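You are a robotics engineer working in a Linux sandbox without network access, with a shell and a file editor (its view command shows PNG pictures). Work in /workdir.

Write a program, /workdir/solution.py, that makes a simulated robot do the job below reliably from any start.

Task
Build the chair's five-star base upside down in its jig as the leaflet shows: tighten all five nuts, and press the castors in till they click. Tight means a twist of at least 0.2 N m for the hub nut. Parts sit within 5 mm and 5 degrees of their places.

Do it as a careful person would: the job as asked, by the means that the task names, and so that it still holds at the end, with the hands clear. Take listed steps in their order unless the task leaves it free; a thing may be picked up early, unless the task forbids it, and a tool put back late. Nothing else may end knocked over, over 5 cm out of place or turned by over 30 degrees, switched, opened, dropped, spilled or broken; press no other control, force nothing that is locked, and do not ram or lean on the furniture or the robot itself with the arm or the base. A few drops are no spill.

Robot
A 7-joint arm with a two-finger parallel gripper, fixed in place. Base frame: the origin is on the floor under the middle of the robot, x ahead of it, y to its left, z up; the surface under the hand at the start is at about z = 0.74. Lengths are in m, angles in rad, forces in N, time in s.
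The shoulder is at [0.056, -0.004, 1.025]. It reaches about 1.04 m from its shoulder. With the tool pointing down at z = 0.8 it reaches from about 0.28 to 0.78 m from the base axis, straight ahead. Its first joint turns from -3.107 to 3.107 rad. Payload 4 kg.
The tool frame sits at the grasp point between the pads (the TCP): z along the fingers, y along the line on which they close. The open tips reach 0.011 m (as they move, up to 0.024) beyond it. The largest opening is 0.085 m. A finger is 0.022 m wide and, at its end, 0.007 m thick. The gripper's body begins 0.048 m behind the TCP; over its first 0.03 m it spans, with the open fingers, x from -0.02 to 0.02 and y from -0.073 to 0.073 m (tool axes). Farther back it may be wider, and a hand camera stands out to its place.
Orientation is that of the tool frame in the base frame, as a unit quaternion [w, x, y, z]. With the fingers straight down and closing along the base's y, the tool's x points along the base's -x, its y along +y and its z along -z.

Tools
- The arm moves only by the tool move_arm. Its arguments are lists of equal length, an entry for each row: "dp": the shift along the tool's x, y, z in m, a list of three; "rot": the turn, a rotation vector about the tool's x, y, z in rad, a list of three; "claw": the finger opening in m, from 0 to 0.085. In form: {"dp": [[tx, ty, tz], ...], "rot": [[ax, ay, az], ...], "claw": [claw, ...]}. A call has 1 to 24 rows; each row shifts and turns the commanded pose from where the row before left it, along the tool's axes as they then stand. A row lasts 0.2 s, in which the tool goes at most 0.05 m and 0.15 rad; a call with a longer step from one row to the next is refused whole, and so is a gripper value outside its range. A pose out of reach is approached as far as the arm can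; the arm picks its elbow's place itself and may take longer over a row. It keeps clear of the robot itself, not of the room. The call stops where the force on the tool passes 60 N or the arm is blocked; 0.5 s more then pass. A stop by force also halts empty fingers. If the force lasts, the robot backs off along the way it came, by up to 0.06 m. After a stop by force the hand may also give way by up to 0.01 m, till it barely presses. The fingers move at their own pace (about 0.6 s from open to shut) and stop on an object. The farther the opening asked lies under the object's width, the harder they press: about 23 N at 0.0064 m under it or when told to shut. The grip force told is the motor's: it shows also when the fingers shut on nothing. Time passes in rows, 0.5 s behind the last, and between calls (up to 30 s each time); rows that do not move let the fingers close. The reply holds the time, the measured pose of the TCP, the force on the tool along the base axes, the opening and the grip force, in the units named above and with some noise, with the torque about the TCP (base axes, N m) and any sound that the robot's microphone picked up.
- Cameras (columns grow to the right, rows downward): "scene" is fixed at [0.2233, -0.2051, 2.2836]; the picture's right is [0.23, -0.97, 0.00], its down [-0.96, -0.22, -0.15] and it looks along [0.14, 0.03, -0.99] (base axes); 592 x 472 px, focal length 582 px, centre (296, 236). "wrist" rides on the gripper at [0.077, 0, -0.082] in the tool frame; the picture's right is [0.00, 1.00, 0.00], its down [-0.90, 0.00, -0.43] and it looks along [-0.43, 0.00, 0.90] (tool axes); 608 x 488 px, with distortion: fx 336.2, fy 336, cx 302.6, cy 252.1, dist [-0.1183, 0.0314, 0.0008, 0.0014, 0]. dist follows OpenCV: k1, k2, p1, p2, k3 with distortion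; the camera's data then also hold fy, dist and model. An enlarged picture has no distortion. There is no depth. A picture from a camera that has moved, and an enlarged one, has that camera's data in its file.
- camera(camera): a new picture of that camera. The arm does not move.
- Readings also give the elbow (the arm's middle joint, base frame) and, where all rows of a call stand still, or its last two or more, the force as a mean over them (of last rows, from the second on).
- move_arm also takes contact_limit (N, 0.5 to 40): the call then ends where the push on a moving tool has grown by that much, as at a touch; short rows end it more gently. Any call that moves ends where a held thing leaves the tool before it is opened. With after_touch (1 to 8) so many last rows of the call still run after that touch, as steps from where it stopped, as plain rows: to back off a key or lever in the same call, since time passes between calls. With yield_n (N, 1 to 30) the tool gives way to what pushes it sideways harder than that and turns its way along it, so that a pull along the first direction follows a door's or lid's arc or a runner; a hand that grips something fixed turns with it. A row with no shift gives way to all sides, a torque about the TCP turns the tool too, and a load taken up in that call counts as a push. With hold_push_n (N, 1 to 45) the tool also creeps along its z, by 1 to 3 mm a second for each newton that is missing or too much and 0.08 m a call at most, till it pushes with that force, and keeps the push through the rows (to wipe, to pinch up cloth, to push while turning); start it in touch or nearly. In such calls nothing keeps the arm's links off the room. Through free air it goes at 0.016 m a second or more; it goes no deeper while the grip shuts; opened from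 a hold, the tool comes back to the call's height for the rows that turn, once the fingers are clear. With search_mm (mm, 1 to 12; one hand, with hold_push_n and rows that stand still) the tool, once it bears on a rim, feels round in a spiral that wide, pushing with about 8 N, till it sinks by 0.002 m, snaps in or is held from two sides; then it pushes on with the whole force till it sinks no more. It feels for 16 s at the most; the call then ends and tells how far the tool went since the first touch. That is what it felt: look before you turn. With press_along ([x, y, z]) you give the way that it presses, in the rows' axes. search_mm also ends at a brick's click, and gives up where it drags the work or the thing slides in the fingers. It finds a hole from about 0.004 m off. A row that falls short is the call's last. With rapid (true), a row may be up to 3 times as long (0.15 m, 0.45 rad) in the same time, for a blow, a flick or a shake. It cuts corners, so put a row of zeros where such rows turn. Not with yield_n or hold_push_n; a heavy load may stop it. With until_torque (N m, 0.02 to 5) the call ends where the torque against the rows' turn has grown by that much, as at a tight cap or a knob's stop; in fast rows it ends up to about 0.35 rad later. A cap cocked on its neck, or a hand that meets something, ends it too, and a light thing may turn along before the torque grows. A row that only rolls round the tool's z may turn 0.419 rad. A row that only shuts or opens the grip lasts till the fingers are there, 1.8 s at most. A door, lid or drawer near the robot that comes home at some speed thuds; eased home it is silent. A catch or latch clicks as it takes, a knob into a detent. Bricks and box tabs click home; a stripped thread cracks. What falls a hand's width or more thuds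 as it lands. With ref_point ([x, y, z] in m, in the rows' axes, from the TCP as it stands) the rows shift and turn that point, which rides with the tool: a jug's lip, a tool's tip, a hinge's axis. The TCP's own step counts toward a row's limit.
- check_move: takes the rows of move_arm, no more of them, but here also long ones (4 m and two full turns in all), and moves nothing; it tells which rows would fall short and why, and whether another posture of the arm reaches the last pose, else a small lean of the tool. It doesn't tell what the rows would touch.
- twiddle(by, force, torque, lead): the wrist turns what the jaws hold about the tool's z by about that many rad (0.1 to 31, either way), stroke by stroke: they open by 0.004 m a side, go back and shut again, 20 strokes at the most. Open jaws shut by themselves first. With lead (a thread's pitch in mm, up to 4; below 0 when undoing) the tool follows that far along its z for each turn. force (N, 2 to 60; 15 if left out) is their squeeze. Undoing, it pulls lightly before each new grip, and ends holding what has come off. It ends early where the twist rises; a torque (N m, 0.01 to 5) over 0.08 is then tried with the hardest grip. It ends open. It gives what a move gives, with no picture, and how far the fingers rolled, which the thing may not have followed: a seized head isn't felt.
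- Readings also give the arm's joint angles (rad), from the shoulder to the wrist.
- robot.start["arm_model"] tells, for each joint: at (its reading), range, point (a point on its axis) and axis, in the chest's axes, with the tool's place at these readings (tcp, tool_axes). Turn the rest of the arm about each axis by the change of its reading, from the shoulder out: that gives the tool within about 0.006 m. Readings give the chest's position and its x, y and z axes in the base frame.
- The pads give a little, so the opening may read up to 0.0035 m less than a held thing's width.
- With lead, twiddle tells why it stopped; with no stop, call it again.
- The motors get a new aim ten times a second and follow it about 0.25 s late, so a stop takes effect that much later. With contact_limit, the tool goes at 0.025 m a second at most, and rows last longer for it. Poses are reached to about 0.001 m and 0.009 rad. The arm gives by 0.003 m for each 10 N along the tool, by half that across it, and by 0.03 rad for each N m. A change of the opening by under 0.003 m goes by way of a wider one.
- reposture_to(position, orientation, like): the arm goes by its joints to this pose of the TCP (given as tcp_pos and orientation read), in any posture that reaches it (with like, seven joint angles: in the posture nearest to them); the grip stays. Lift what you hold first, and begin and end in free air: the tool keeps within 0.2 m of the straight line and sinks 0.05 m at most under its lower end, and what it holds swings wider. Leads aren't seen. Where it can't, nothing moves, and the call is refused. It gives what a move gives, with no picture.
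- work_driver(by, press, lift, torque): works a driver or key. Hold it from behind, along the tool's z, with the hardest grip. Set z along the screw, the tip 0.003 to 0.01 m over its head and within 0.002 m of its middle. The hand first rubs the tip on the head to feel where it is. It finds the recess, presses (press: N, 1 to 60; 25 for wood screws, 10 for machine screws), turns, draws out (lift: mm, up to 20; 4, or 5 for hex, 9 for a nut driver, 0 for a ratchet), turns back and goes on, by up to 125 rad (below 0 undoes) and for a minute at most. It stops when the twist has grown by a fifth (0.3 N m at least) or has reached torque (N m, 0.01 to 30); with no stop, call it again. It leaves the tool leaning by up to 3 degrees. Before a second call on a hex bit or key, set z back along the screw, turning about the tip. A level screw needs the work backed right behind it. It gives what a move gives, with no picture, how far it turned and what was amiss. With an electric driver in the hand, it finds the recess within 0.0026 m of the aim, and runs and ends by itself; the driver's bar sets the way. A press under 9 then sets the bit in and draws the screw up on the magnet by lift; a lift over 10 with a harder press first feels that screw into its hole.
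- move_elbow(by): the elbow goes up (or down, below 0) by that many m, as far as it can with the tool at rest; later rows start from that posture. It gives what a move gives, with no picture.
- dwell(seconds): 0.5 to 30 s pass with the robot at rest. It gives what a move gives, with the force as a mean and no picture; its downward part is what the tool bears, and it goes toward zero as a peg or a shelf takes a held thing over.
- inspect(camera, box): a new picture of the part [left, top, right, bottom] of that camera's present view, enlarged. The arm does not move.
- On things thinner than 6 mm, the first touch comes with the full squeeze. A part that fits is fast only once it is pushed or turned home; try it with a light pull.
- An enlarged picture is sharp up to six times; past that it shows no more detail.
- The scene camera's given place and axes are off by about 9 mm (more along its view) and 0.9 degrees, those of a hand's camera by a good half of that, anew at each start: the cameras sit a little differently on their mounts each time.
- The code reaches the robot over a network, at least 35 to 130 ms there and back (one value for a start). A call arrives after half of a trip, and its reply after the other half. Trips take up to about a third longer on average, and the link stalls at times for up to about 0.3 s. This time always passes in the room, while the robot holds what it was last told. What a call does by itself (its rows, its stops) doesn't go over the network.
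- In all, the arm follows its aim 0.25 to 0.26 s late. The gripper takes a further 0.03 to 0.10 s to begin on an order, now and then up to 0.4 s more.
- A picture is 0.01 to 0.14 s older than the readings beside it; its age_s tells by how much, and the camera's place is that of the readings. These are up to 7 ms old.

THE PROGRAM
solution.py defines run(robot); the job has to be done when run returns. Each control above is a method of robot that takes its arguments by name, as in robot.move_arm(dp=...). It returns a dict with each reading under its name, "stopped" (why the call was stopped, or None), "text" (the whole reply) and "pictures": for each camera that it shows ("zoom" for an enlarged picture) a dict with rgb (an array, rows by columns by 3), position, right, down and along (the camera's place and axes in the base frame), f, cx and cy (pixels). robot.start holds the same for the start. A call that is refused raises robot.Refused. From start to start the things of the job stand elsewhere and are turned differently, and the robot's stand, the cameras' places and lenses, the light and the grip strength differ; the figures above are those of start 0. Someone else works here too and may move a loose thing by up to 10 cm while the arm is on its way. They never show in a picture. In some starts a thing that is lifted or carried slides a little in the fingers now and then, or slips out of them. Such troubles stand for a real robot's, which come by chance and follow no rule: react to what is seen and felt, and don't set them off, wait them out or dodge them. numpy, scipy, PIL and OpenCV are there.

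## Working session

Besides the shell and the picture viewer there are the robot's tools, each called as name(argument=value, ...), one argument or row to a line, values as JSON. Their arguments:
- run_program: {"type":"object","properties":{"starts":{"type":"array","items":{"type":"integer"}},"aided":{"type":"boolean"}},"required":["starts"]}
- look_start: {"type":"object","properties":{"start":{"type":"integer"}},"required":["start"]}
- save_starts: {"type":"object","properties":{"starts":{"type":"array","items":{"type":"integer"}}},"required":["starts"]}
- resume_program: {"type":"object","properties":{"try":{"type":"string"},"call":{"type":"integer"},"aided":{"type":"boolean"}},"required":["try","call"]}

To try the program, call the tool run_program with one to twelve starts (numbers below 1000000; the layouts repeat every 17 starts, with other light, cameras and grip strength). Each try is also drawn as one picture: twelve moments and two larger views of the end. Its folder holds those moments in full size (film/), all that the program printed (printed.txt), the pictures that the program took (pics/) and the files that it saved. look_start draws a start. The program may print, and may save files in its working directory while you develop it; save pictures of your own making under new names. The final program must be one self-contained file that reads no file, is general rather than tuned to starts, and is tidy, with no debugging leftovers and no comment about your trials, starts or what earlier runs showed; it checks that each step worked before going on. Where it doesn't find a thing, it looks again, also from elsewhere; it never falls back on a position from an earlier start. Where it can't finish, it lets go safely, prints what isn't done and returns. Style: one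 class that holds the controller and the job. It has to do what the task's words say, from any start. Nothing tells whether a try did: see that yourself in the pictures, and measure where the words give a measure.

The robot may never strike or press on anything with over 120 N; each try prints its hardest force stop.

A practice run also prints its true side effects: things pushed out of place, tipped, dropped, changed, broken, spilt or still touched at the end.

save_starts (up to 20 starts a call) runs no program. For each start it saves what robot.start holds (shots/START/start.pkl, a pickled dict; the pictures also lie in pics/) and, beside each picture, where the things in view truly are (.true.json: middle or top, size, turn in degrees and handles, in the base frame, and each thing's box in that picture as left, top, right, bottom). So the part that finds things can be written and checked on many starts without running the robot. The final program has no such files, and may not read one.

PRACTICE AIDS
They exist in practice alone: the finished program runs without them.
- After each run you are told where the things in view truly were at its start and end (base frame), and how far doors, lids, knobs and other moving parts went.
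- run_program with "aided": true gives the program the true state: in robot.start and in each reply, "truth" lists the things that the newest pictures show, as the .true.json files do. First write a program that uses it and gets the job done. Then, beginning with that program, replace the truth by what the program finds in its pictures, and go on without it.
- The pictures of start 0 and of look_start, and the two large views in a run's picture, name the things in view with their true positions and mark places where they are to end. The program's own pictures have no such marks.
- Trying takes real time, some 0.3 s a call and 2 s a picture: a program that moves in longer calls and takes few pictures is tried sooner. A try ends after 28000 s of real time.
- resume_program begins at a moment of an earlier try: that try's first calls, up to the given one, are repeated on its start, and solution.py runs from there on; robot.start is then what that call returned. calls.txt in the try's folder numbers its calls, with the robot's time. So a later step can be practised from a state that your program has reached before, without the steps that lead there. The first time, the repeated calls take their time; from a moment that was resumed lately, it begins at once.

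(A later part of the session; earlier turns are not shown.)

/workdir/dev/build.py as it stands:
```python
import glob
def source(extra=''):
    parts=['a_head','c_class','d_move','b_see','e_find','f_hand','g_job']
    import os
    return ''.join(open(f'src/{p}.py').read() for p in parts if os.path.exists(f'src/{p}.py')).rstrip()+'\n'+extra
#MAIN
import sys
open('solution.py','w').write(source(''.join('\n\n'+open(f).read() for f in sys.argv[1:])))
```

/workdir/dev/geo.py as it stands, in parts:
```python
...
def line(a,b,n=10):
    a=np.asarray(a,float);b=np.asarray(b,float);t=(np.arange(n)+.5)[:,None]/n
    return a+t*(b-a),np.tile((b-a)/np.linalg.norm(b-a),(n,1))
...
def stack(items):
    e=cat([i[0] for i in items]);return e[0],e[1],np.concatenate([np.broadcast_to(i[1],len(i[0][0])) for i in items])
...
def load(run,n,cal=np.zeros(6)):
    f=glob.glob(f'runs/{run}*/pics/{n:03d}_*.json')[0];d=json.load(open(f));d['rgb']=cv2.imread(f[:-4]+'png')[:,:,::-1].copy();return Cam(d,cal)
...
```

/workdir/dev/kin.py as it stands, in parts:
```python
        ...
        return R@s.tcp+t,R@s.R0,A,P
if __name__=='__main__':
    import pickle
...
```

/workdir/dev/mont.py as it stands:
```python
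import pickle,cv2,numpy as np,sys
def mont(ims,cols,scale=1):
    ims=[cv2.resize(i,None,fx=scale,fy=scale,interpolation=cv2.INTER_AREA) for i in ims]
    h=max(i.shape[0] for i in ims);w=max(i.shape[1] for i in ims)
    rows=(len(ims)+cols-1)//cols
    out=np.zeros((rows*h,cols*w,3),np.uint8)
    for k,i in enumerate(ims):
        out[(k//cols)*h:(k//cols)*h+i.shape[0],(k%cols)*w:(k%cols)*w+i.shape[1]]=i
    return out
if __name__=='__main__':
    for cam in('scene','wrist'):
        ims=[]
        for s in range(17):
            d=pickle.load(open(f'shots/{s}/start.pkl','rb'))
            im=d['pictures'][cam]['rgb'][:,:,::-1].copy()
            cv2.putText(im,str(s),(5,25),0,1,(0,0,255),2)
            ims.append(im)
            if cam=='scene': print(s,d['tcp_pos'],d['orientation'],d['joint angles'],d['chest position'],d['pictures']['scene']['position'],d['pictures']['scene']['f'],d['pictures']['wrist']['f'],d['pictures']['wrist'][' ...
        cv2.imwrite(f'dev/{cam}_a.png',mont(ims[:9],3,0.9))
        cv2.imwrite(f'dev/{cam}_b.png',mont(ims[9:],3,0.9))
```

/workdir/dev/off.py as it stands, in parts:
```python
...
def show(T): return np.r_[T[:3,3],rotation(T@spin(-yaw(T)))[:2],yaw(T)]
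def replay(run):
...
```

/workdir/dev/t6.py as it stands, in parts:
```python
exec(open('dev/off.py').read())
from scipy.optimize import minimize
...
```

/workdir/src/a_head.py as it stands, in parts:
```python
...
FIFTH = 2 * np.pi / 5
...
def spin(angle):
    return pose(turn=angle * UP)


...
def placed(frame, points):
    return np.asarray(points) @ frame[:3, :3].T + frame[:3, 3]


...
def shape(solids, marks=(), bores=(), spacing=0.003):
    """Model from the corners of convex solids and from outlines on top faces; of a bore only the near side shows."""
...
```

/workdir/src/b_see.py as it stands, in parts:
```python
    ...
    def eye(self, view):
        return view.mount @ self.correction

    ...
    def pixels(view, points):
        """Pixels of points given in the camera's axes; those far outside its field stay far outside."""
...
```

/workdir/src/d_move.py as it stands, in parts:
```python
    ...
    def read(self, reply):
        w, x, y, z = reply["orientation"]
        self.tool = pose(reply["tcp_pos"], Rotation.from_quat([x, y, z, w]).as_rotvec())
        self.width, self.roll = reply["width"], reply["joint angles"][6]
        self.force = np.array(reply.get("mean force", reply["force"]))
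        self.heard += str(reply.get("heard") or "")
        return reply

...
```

View /workdir/dev/v1.png

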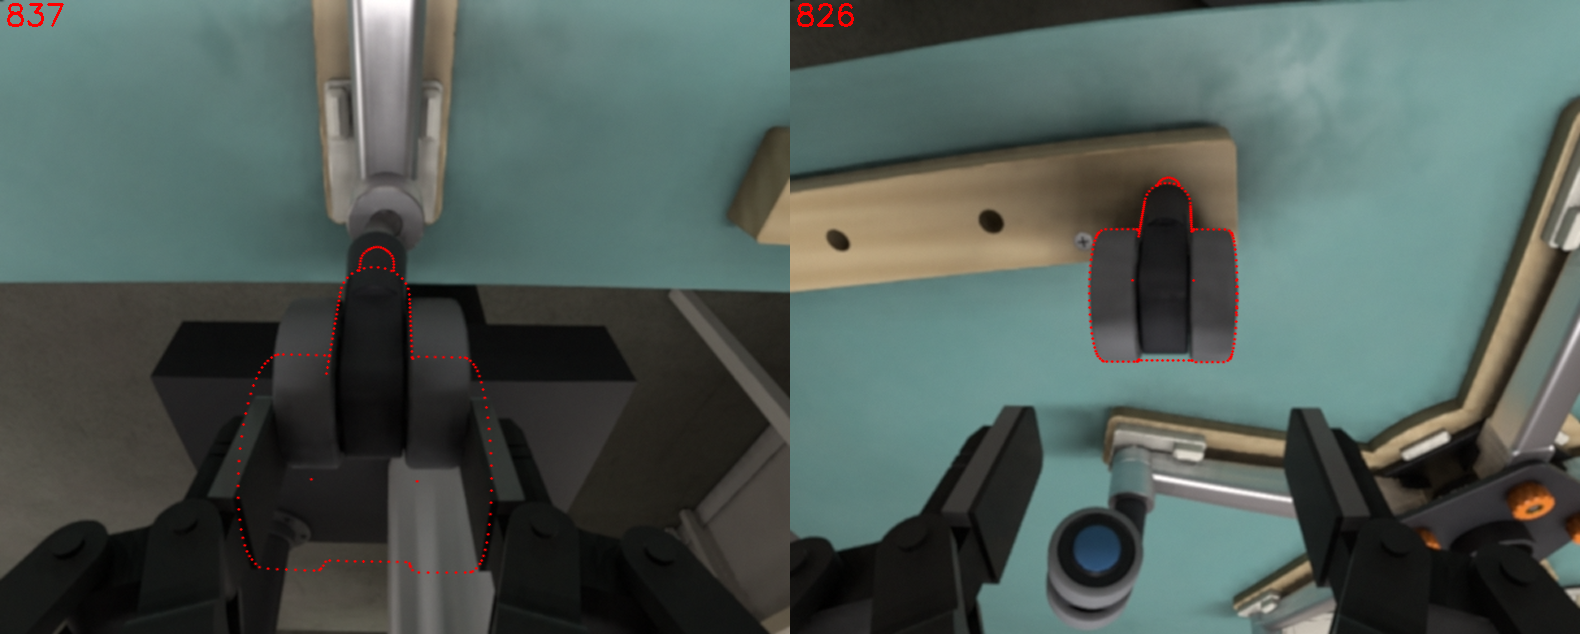

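View /workdir/dev/v.png

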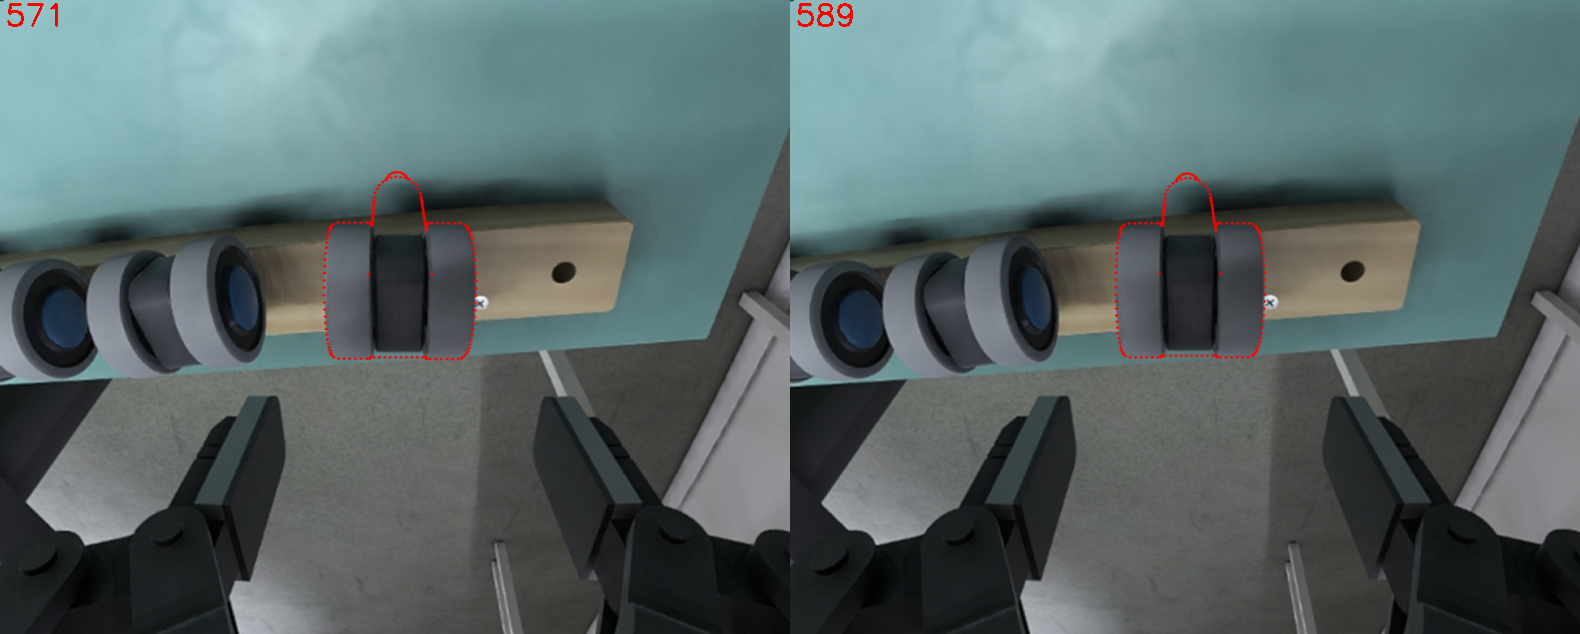

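```bash
cd /workdir && grep "pick *castor\|castor [0-9]" runs/020_start3/log.txt | cut -c1-220; grep -h "pick *castor" runs/020_start*/log.txt | awk '{print $(NF-2)}' | sort | tr '\n' ' '; echo; grep -B1 -A28 "#3[0-9][0-9] pick *nut\|#4[0-9][0-9] pick *nut" runs/020_start9/log.txt | sed -n 20,70p | cut -c1-150
```

```text
    castor 0 [(0.327, -0.446, -0.0, 0.86), (0.327, -0.525, 0.09, 0.81), (0.327, -0.607, -0.1, 0.78), (0.328, -0.367, -0.09, 0.71), (0.325, -0.687, 0.05, 0.62)]
 1603.8 #529 pick    castor d [0.8 1.7 0. ] r [ 0.003 -0.    -0.056] 0.58 w 0.0665
 1669.6 #568 pick    castor d [43.7 -4.   0. ] r [ 0.157  0.    -3.132] 0.72 w 0.0668
 1676.9 #571 pick    castor d [0.9 0.4 0. ] r [ 0.     0.    -0.002] 0.45 w 0.0668
castor 0: the castor is no longer where it was seen
    castor 0 [(0.328, -0.446, -0.0, 0.73), (0.327, -0.525, 0.08, 0.81), (0.327, -0.367, -0.1, 0.78), (0.338, -0.608, 3.05, 0.8)]
 1715.8 #589 pick    castor d [ 0.2  0.3 -0. ] r [ 0.     0.    -0.002] 0.42 w 0.0662
castor 0: the castor is no longer where it was seen
    castor 1 [(0.327, -0.446, -0.0, 0.87), (0.327, -0.525, 0.09, 0.82), (0.327, -0.367, -0.09, 0.75)]
 1764.9 #612 pick    castor d [-0.2  0.1  0. ] r [ 0.     0.    -0.007] 0.7 w 0.0664
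 1828.6 #651 pick    castor d [-0.7  0.1  0. ] r [ 0.    -0.    -0.003] 0.72 w 0.0667
 1885.5 #687 pick    castor d [-0.6  0.1 -0. ] r [ 0.     0.    -0.005] 0.75 w 0.0667
    castor 0 [(0.327, -0.608, -0.1, 0.79)]
 1962.8 #740 pick    castor d [-0.1  0.   0. ] r [-0.     0.     0.007] 0.7 w 0.0666
0.17 0.42 0.45 0.58 0.58 0.58 0.58 0.6 0.6 0.62 0.62 0.62 0.63 0.63 0.64 0.64 0.65 0.65 0.65 0.66 0.66 0.66 0.66 0.66 0.66 0.66 0.67 0.67 0.67 0.68 0.68 0.68 0.68 0.69 0.69 0.7 0.7 0.7 0.71 0.71 0.71 0.71 0.72 0.72 0.72 0.72 0.72 0.73 0.73 0.73 0.73 0.74 0.74 0.75 
  740.1 #361 base    hub    d [-0.2 -0.4  0. ] r [ 0.     0.    -0.008] 0.67 w 0.0379
  740.1 #361 review  nut    d [-0.1 -0.3  0.5] r [-0.005 -0.005  0.189] 0.9 w 0.0379
  743.7 #363 pick    nut    d [-1.   0.8  0. ] r [ 0.     0.    -0.035] 0.75 w 0.0379
  755.5 #372 grip    nut    d [-2.4  0.8 -0.2] r [ 0.   -0.01  0.  ] 0.68 w 0.0247
  755.5 #372 base    hub    d [0.1 0.1 0. ] r [0.    0.    0.004] 0.68 w 0.0247
  767.0 #383 lead    nut    d [ 0.4 -0.4  6.7] r [0.002 0.002 0.002] 0.07 w 0.0247
  768.7 #384 lead    nut    d [ 0.3 -0.6  5.9] r [0.002 0.002 0.002] 0.09 w 0.0247
  770.5 #385 lead    nut    d [-0.2  0.2  4.1] r [-0.    -0.005  0.   ] 0.11 w 0.0247
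  772.2 #386 lead    nut    d [-0.  -0.2  3.9] r [-0.    -0.005  0.   ] 0.1 w 0.0247
  774.0 #387 lead    nut    d [ 1.3 -0.3  2.7] r [-0.004  0.002  0.   ] 2.44 w 0.0247
  775.1 #389 grip    nut    d [ 0.1  0.  -0.1] r [-0.    -0.004 -0.   ] 0.76 w 0.0247
  775.1 #389 base    hub    d [-0.2  0.3  0. ] r [0.    0.    0.002] 0.74 w 0.0247
  783.5 #396 lead    nut    d [-0.   0.7  6.9] r [0.006 0.005 0.   ] -0.11 w 0.0247
  785.2 #397 lead    nut    d [-0.2 -0.4  6.9] r [-0.    -0.001 -0.002] 0.2 w 0.0247
  787.0 #398 lead    nut    d [-0.4 -0.4  3.4] r [-0.    -0.001 -0.002] -0.3 w 0.0247
  788.8 #399 lead    nut    d [-0.4 -0.4  3.5] r [-0.    -0.001 -0.002] -0.33 w 0.0247
  790.5 #400 lead    nut    d [0.3 0.2 2.9] r [-0.    -0.001 -0.002] 2.32 w 0.0247
  791.7 #402 grip    nut    d [ 0.1 -0.4 -0.1] r [-0.    -0.002 -0.   ] 0.8 w 0.0247
  791.7 #402 base    hub    d [-0.1  0.4  0. ] r [0. 0. 0.] 0.61 w 0.0247
  800.6 #410 lead    nut    d [-0.4 -0.1  7.1] r [-0.     0.001  0.002] -0.08 w 0.0247
  802.4 #411 lead    nut    d [ 0.8 -0.3  5.4] r [ 0.001 -0.005 -0.004] -0.21 w 0.0247
  804.1 #412 lead    nut    d [ 0.8 -0.3  5.5] r [ 0.001 -0.005 -0.004] 0.04 w 0.0247
  805.9 #413 lead    nut    d [-1.1  0.3  3. ] r [-0.001  0.003  0.004] 0.4 w 0.0247
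  807.7 #414 lead    nut    d [-0.7 -0.   3. ] r [-0.003  0.002 -0.004] 4.05 w 0.0247
  808.8 #416 grip    nut    d [ 0.1  0.4 -0.1] r [ 0.    -0.001 -0.001] 0.74 w 0.0247
  808.8 #416 base    hub    d [-0.1 -0.1  0. ] r [0.    0.    0.001] 0.66 w 0.0247
  814.0 #419 lead    nut    d [ 0.8 -0.4  6.9] r [ 0.001 -0.004  0.   ] 0.04 w 0.0247
  815.8 #420 lead    nut    d [ 0.6 -0.5  5.5] r [-0.002  0.001 -0.   ] 0.02 w 0.0247
  817.5 #421 lead    nut    d [-0.4  0.6  4.4] r [-0.002  0.001  0.002] -0.14 w 0.0247
  819.3 #422 lead    nut    d [-0.3 -0.2  3.5] r [0.004 0.007 0.   ] -0.14 w 0.0247
  821.0 #423 lead    nut    d [ 0.2 -0.5  3.1] r [ 0.002 -0.006  0.   ] 3.23 w 0.0247
--
 1071.4 #491 review  nut    d [-0.4  0.1  0.8] r [-0.002 -0.009  0.214] 0.87 w 0.0382
 1074.8 #493 pick    nut    d [-0.7  1.   0. ] r [ 0.     0.    -0.161] 0.77 w 0.0382
 1076.4 #495 pick    nut    d [0.1 0.  0. ] r [ 0.     0.    -0.034] 0.73 w 0.0382
 1091.7 #508 grip    nut    d [-0.4  1.1  0.1] r [ 0.001  0.002 -0.004] 0.74 w 0.0251
 1091.7 #508 base    hub    d [ 0.1 -0.7  0. ] r [ 0.     0.    -0.002] 0.7 w 0.0251
 1102.2 #518 lead    nut    d [0.2 0.9 7.7] r [-0.001 -0.002 -0.   ] -0.41 w 0.0251
 1103.9 #519 lead    nut    d [0.1 0.1 5.8] r [ 0.008  0.007 -0.   ] -0.08 w 0.0251
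 1105.7 #520 lead    nut    d [-0.2 -0.2  4. ] r [-0.001 -0.002 -0.   ] 0.01 w 0.0251
 1107.5 #521 lead    nut    d [0.2 0.1 2.4] r [-0.001  0.    -0.   ] -0.09 w 0.0251
 1109.2 #522 lead    nut    d [0.2 0.1 2.4] r [-0.001  0.    -0.   ] -0.15 w 0.0251
 1111.3 #524 low     nut    d [-0.6  0.1  0.8] r [ 0.001 -0.002 -0.   ] 0.12 w 0.0251
 1176.1 #527 twiddle nut    d [ 0.3  0.6 24.9] r [-0.266  3.119  0.009] (16.057, None) w 0.0380
 1247.3 #528 twiddle nut    d [ 0.3  1.5 22.3] r [-0.266  3.121 -0.025] (31.765, None) w 0.0380
 1286.8 #529 twiddle nut    d [-0.3  0.7 21. ] r [ 1.814 -2.558  0.023] (37.368, 'the twist at the wrist rose to the torque asked for') w 0.0380
 1296.8 #535 base    hub    d [ 0.3 -0.1  0. ] r [0.    0.    0.007] 0.7 w 0.0380
 1296.8 #535 review  nut    d [-0.  -0.3  0.8] r [ 0.003 -0.012  0.174] 0.88 w 0.0380
 1300.7 #537 pick    nut    d [-0.9  1.6  0. ] r [ 0.     0.    -0.159] 0.89 w 0.0380
 1302.7 #539 pick    nut    d [-0.1  0.1  0. ] r [ 0.     0.    -0.049] 0.81 w 0.0380
 1319.2 #553 grip    nut    d [-0.2  1.2  0.1] r [ 0.     0.013 -0.002] 0.76 w 0.0252
```

```bash
cd /workdir && sed -n '/pick *leg/,/review *leg/p' runs/020_start2/log.txt | head -48 | cut -c1-150
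```

```text
  128.0 #63 pick    leg    d [-0.2  0.4  0. ] r [0.    0.    0.001] 0.64 w 0.0415
  144.0 #74 grip    leg    d [-0.  -1.   1.1] r [-0.012  0.018 -0.013] 0.67 w 0.0286
  144.0 #74 base    hub    d [-0.2  0.6  0. ] r [0.    0.    0.002] 0.97 w 0.0286
  157.3 #86 lead    leg    d [-0.1  0.4 52.2] r [ 0.001  0.004 -0.   ] -0.1 w 0.0286
  159.1 #87 lead    leg    d [-0.4  0.4 50.6] r [ 0.001  0.004 -0.   ] 0.14 w 0.0286
  160.9 #88 lead    leg    d [ 0.  -0.9 49.9] r [-0.003 -0.001 -0.   ] 1.4 w 0.0286
  162.2 #90 grip    leg    d [ 0.5  0.6 -1.1] r [-0.001  0.012  0.009] 0.63 w 0.0286
  162.2 #90 base    hub    d [-0.2  0.2  0. ] r [0.    0.    0.002] 0.97 w 0.0286
  171.2 #97 lead    leg    d [-0.3  0.2 52.9] r [0.004 0.001 0.001] 0.01 w 0.0286
  173.0 #98 lead    leg    d [ 0.3 -1.1 50.4] r [-0.006 -0.004  0.001] -0.46 w 0.0286
  174.8 #99 lead    leg    d [-0.4 -0.7 50.7] r [ 0.003  0.005 -0.005] 0.87 w 0.0286
  176.7 #100 lead    leg    d [-0.4 -0.2 48.5] r [0.    0.004 0.003] 2.16 w 0.0286
  177.9 #102 grip    leg    d [ 0.6  0.8 -3. ] r [-0.001  0.037  0.008] 0.62 w 0.0286
  177.9 #102 base    hub    d [ 0.1 -0.1  0. ] r [0.    0.    0.002] 0.97 w 0.0286
  190.3 #113 lead    leg    d [ 0.2 -0.3 52. ] r [-0.001  0.002  0.006] 0.1 w 0.0286
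  192.1 #114 lead    leg    d [-0.2  0.4 51. ] r [-0.001  0.002 -0.005] 0.42 w 0.0286
  193.9 #115 lead    leg    d [ 0.  -0.3 50.3] r [-0.004  0.005 -0.005] 1.34 w 0.0286
  195.2 #117 grip    leg    d [ 0.2 -0.4 -0.2] r [-0.001  0.002 -0.003] 0.6 w 0.0286
  195.2 #117 base    hub    d [-0.  -0.2  0. ] r [0.    0.    0.002] 0.97 w 0.0286
  201.6 #121 lead    leg    d [ 0.1 -0.  52.6] r [ 0.001 -0.     0.002] -0.19 w 0.0286
  203.5 #122 lead    leg    d [-0.1 -0.1 51. ] r [ 0.001 -0.     0.002] 0.24 w 0.0286
  205.4 #123 lead    leg    d [ 0.   0.  49.7] r [-0.001  0.005 -0.005] 1.72 w 0.0278
  206.7 #125 grip    leg    d [-0.2  0.5 -1.4] r [-0.001  0.018  0.002] 0.54 w 0.0278
  206.7 #125 base    hub    d [-0.   0.5  0. ] r [ 0.  0. -0.] 0.97 w 0.0278
  214.0 #130 lead    leg    d [-0.6 -0.3 52.4] r [ 0.002 -0.003 -0.002] 0.1 w 0.0278
  215.9 #131 lead    leg    d [-0.2  0.7 51.3] r [ 0.     0.006 -0.002] 1.75 w 0.0278
  217.1 #133 grip    leg    d [ 0.4 -0.  -0.5] r [-0.001  0.005 -0.001] 0.55 w 0.0278
  217.1 #133 base    hub    d [-0.2 -0.2  0. ] r [0.    0.    0.001] 0.97 w 0.0278
  226.1 #140 lead    leg    d [-0.1  0.1 52.4] r [-0.001 -0.003  0.   ] -0.2 w 0.0278
  227.9 #141 lead    leg    d [-0.1  0.1 51. ] r [-0.001 -0.003  0.   ] -0.05 w 0.0278
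  229.8 #142 lead    leg    d [ 1.  -0.6 49. ] r [-0.001 -0.003  0.   ] -0.23 w 0.0278
  231.7 #143 lead    leg    d [ 0.5  0.1 48.1] r [-0.001 -0.003  0.   ] -0.05 w 0.0278
  233.5 #144 lead    leg    d [ 0.3  0.3 47.3] r [0.004 0.006 0.   ] -0.26 w 0.0278
  233.5 #145 grip    leg    d [ 0.1 -0.   0.4] r [-0.001 -0.003  0.001] 0.6 w 0.0278
  238.5 #147 low     leg    d [-1.  -1.  -0.2] r [-0.004  0.004  0.005] -1.17 w 0.0278
  251.0 #154 base    hub    d [ 0.3 -0.4  0. ] r [ 0.     0.    -0.003] 0.74 w 0.0423
  251.0 #154 review  leg    d [-0.6  0.1 -1.5] r [ 0.018 -0.008  0.009] 0.65 w 0.0423
  258.8 #157 pick    leg    d [0.  0.3 0. ] r [ 0.     0.    -0.001] 0.67 w 0.0423
  262.7 #159   move_arm: heard None stopped stopped in row 2: the force on the tool changed by as much as was asked; the commanded pose now lies on th
leg 4: the fingers met something above the leg
    leg 0 [(0.606, 0.396, 1.46, 0.76), (0.425, 0.508, 1.57, 0.65), (0.37, 0.531, 1.53, 0.59), (0.56, 0.587, 1.53, 0.67)]
    clamp plate 0 [(0.493, -0.383, 0.47, 0.69)]
    nut 0 [(0.301, 0.287, -0.04, 0.76), (0.311, 0.136, 0.07, 0.76), (0.409, 0.114, -0.04, 0.72), (0.308, 0.412, 0.02, 0.65), (0.341, 0.351, -0.01, 0.6
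    castor 0 [(0.328, -0.406, -0.08, 0.7), (0.328, -0.485, -0.0, 0.64), (0.328, -0.166, -0.09, 0.61), (0.328, -0.323, 0.09, 0.71), (0.328, -0.244, -0.
  306.6 #176 pick    leg    d [ 0.5 -0.2  0. ] r [0.    0.    0.002] 0.7 w 0.0421
leg 4: the leg slipped out of the fingers
    leg 0 [(0.606, 0.396, 1.46, 0.7), (0.425, 0.508, 1.58, 0.61), (0.37, 0.531, 1.53, 0.53), (0.561, 0.585, 1.52, 0.67)]
    clamp plate 0 [(0.493, -0.384, 0.46, 0.68)]
```

```bash
cd /workdir && cat dev/t6.py; cat > dev/t7.py <<'E'
exec(open('dev/off.py').read())
def ortho(b,v,c,z,half=(.1,.25),res=.0005,T=None):
    g=np.stack(np.meshgrid(np.arange(-half[0],half[0],res),np.arange(-half[1],half[1],res),[0],indexing='ij'),-1)[:,:,0]
    g=g+(c[0],c[1],z)
    if T is not None: g=placed(T,g)
    s=b.pixels(v,placed(inv(b.eye(v)),g)).astype(np.float32)
    im=cv2.remap(np.ascontiguousarray(v.rgb[:,:,::-1]),s,None,cv2.INTER_CUBIC)
    for k in np.arange(0,im.shape[1],int(.01/res)): cv2.line(im,(int(k),0),(int(k),8 if k%(5*int(.01/res)) else 20),(0,0,255))
    for k in np.arange(0,im.shape[0],int(.01/res)): cv2.line(im,(0,int(k)),(8 if k%(5*int(.01/res)) else 20,int(k)),(0,0,255))
    return im
if __name__=='__main__':
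  b,V,st=replay('020_start2');print(b.table,show(st['jig']))
  ims=[ortho(b,V[i],(.3,-.3),b.table+.03,(.05,.25)) for i in (119,0,1)]
  cv2.imwrite('dev/v.png',np.vstack(ims))
  b,V,st=replay('020_start8')
  J=st['jig'];ims=[]
  for i,k in ((14,4),(15,4),(15,3),(16,0),(16,4),(14,3)):
    ims.append(ortho(b,V[i],(.25,0),.028,(.05,.04),.00025,J@spin(k*FIFTH)))
  cv2.imwrite('dev/v1.png',mont(ims,6,1))
E
python3 dev/t7.py
```

```text
exec(open('dev/off.py').read())
from scipy.optimize import minimize
b,V,st=replay('017_start0');ims=[]
N=[n for n in st['notes'] if n['kind']=='nut' and n['tag'] in('pick','grip')]
obs=[]
for i,n in enumerate(N):
    v=V[n['pic']]
    if n['tag']=='pick': obs.append((v,n['a'],'p'));first=True
    elif first: obs.append((v,v.tool@n['b']@spin(0),'g'));first=False
def model(r,z0,z1,rt,rb,ri):
    body=np.vstack([prism(circle(r,corners=12),z0,z1),prism(circle(rt,corners=12),0.014)])
    return shape([body],marks=[prism(circle(rb,corners=24),.014),prism(circle(ri,corners=24),.014)],spacing=.0015)
def score(p,say=False):
    m=model(*p);tot=0
    for v,T,t in obs:
        b.chance=np.random.default_rng(0)
        F,s=b.measure(m,T,[v],(.002,.002,0,0,0,.26));tot+=s
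        if say:
            F2,s2=b.measure(m,F,[v],(.003,.003,.003,0,0,.1))
            print(t,((inv(v.tool)@F)[:3,3]-(inv(v.tool)@T)[:3,3])*1000,round(s,2),'free z',(F2[:3,3]-F[:3,3])*1000)
            u=b.pixels(v,placed(inv(b.eye(v))@F,[(0,0,.007)]))[0].round().astype(int);z=5;r=52
            ims.append(draw(b,v,[(m,F)],zoom=z)[(u[1]-r)*z:(u[1]+r)*z,(u[0]-r)*z:(u[0]+r)*z])
    return tot/len(obs)
p=np.array([.0125,.003,.0135,.0115,.0059,.0042]);best=score(p);print(best)
for step in(.0006,.0003):
  for rep in range(2):
    for k in range(6):
        for d in(1,-1):
            while True:
                q=p.copy();q[k]+=d*step
                if q[2]>.01395 or q[3]>=q[0]: break
                s=score(q)
                if s>best+.002: best,p=s,q
                else: break
    print(best,p*1000)
score(p,True);cv2.imwrite('dev/v.png',mont(ims,4,.8))
0.7405279580863647 [0.5754 0.0504 0.7405 0.     0.     0.6282]
```

View /workdir/dev/v.png

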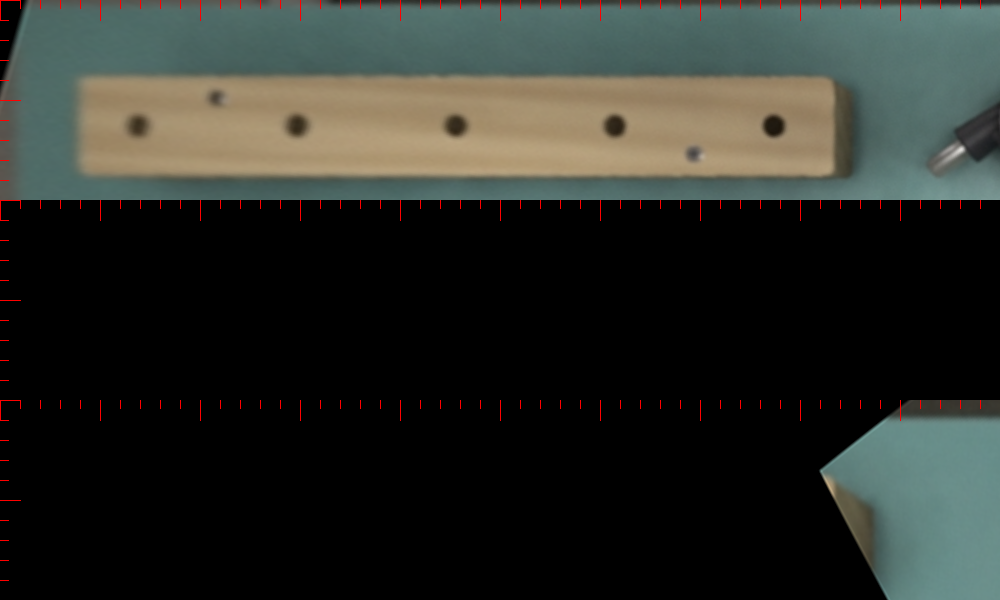

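View /workdir/dev/v1.png

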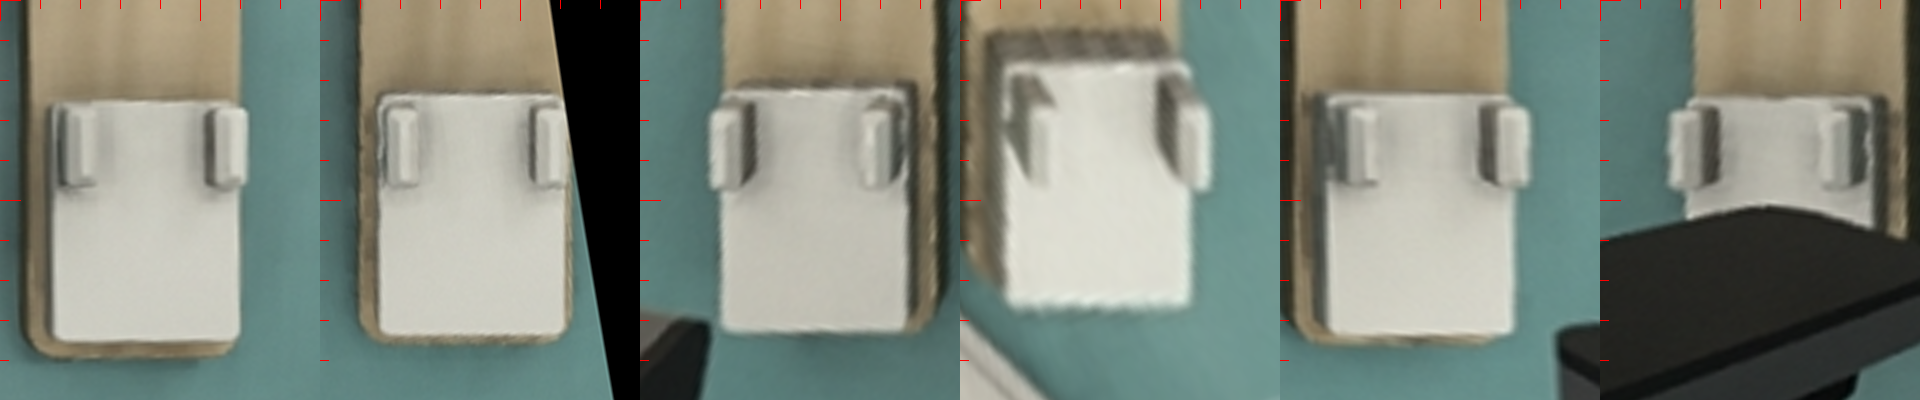

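```bash
cd /workdir && cat > dev/t8.py <<'E'
__name__='x'
exec(open('dev/t7.py').read())
b,V,st=replay('020_start5')
p=st['calls'].index(579);n=[n for n in st['notes'] if n['pic']==p][0];c=n['a'][:2,3];print(c)
ims=[]
for i in (78,p,79,80):
    for z in (.014,.010): ims.append(ortho(b,V[i],(.322,.0507),b.table+z,(.02,.02),.0001))
cv2.imwrite('dev/v.png',mont(ims,4,1))
E
python3 dev/t8.py; python3 -c "
import pickle,numpy as np
s=pickle.load(open('shots/0/start.pkl','rb'));m=s['arm_model']
for j in (m['joints'] if isinstance(m,dict) and 'joints' in m else m): print(j)
"
```

```text
[0.3222 0.0504]
at
range
point
axis
slides
tcp
tool_axes
```

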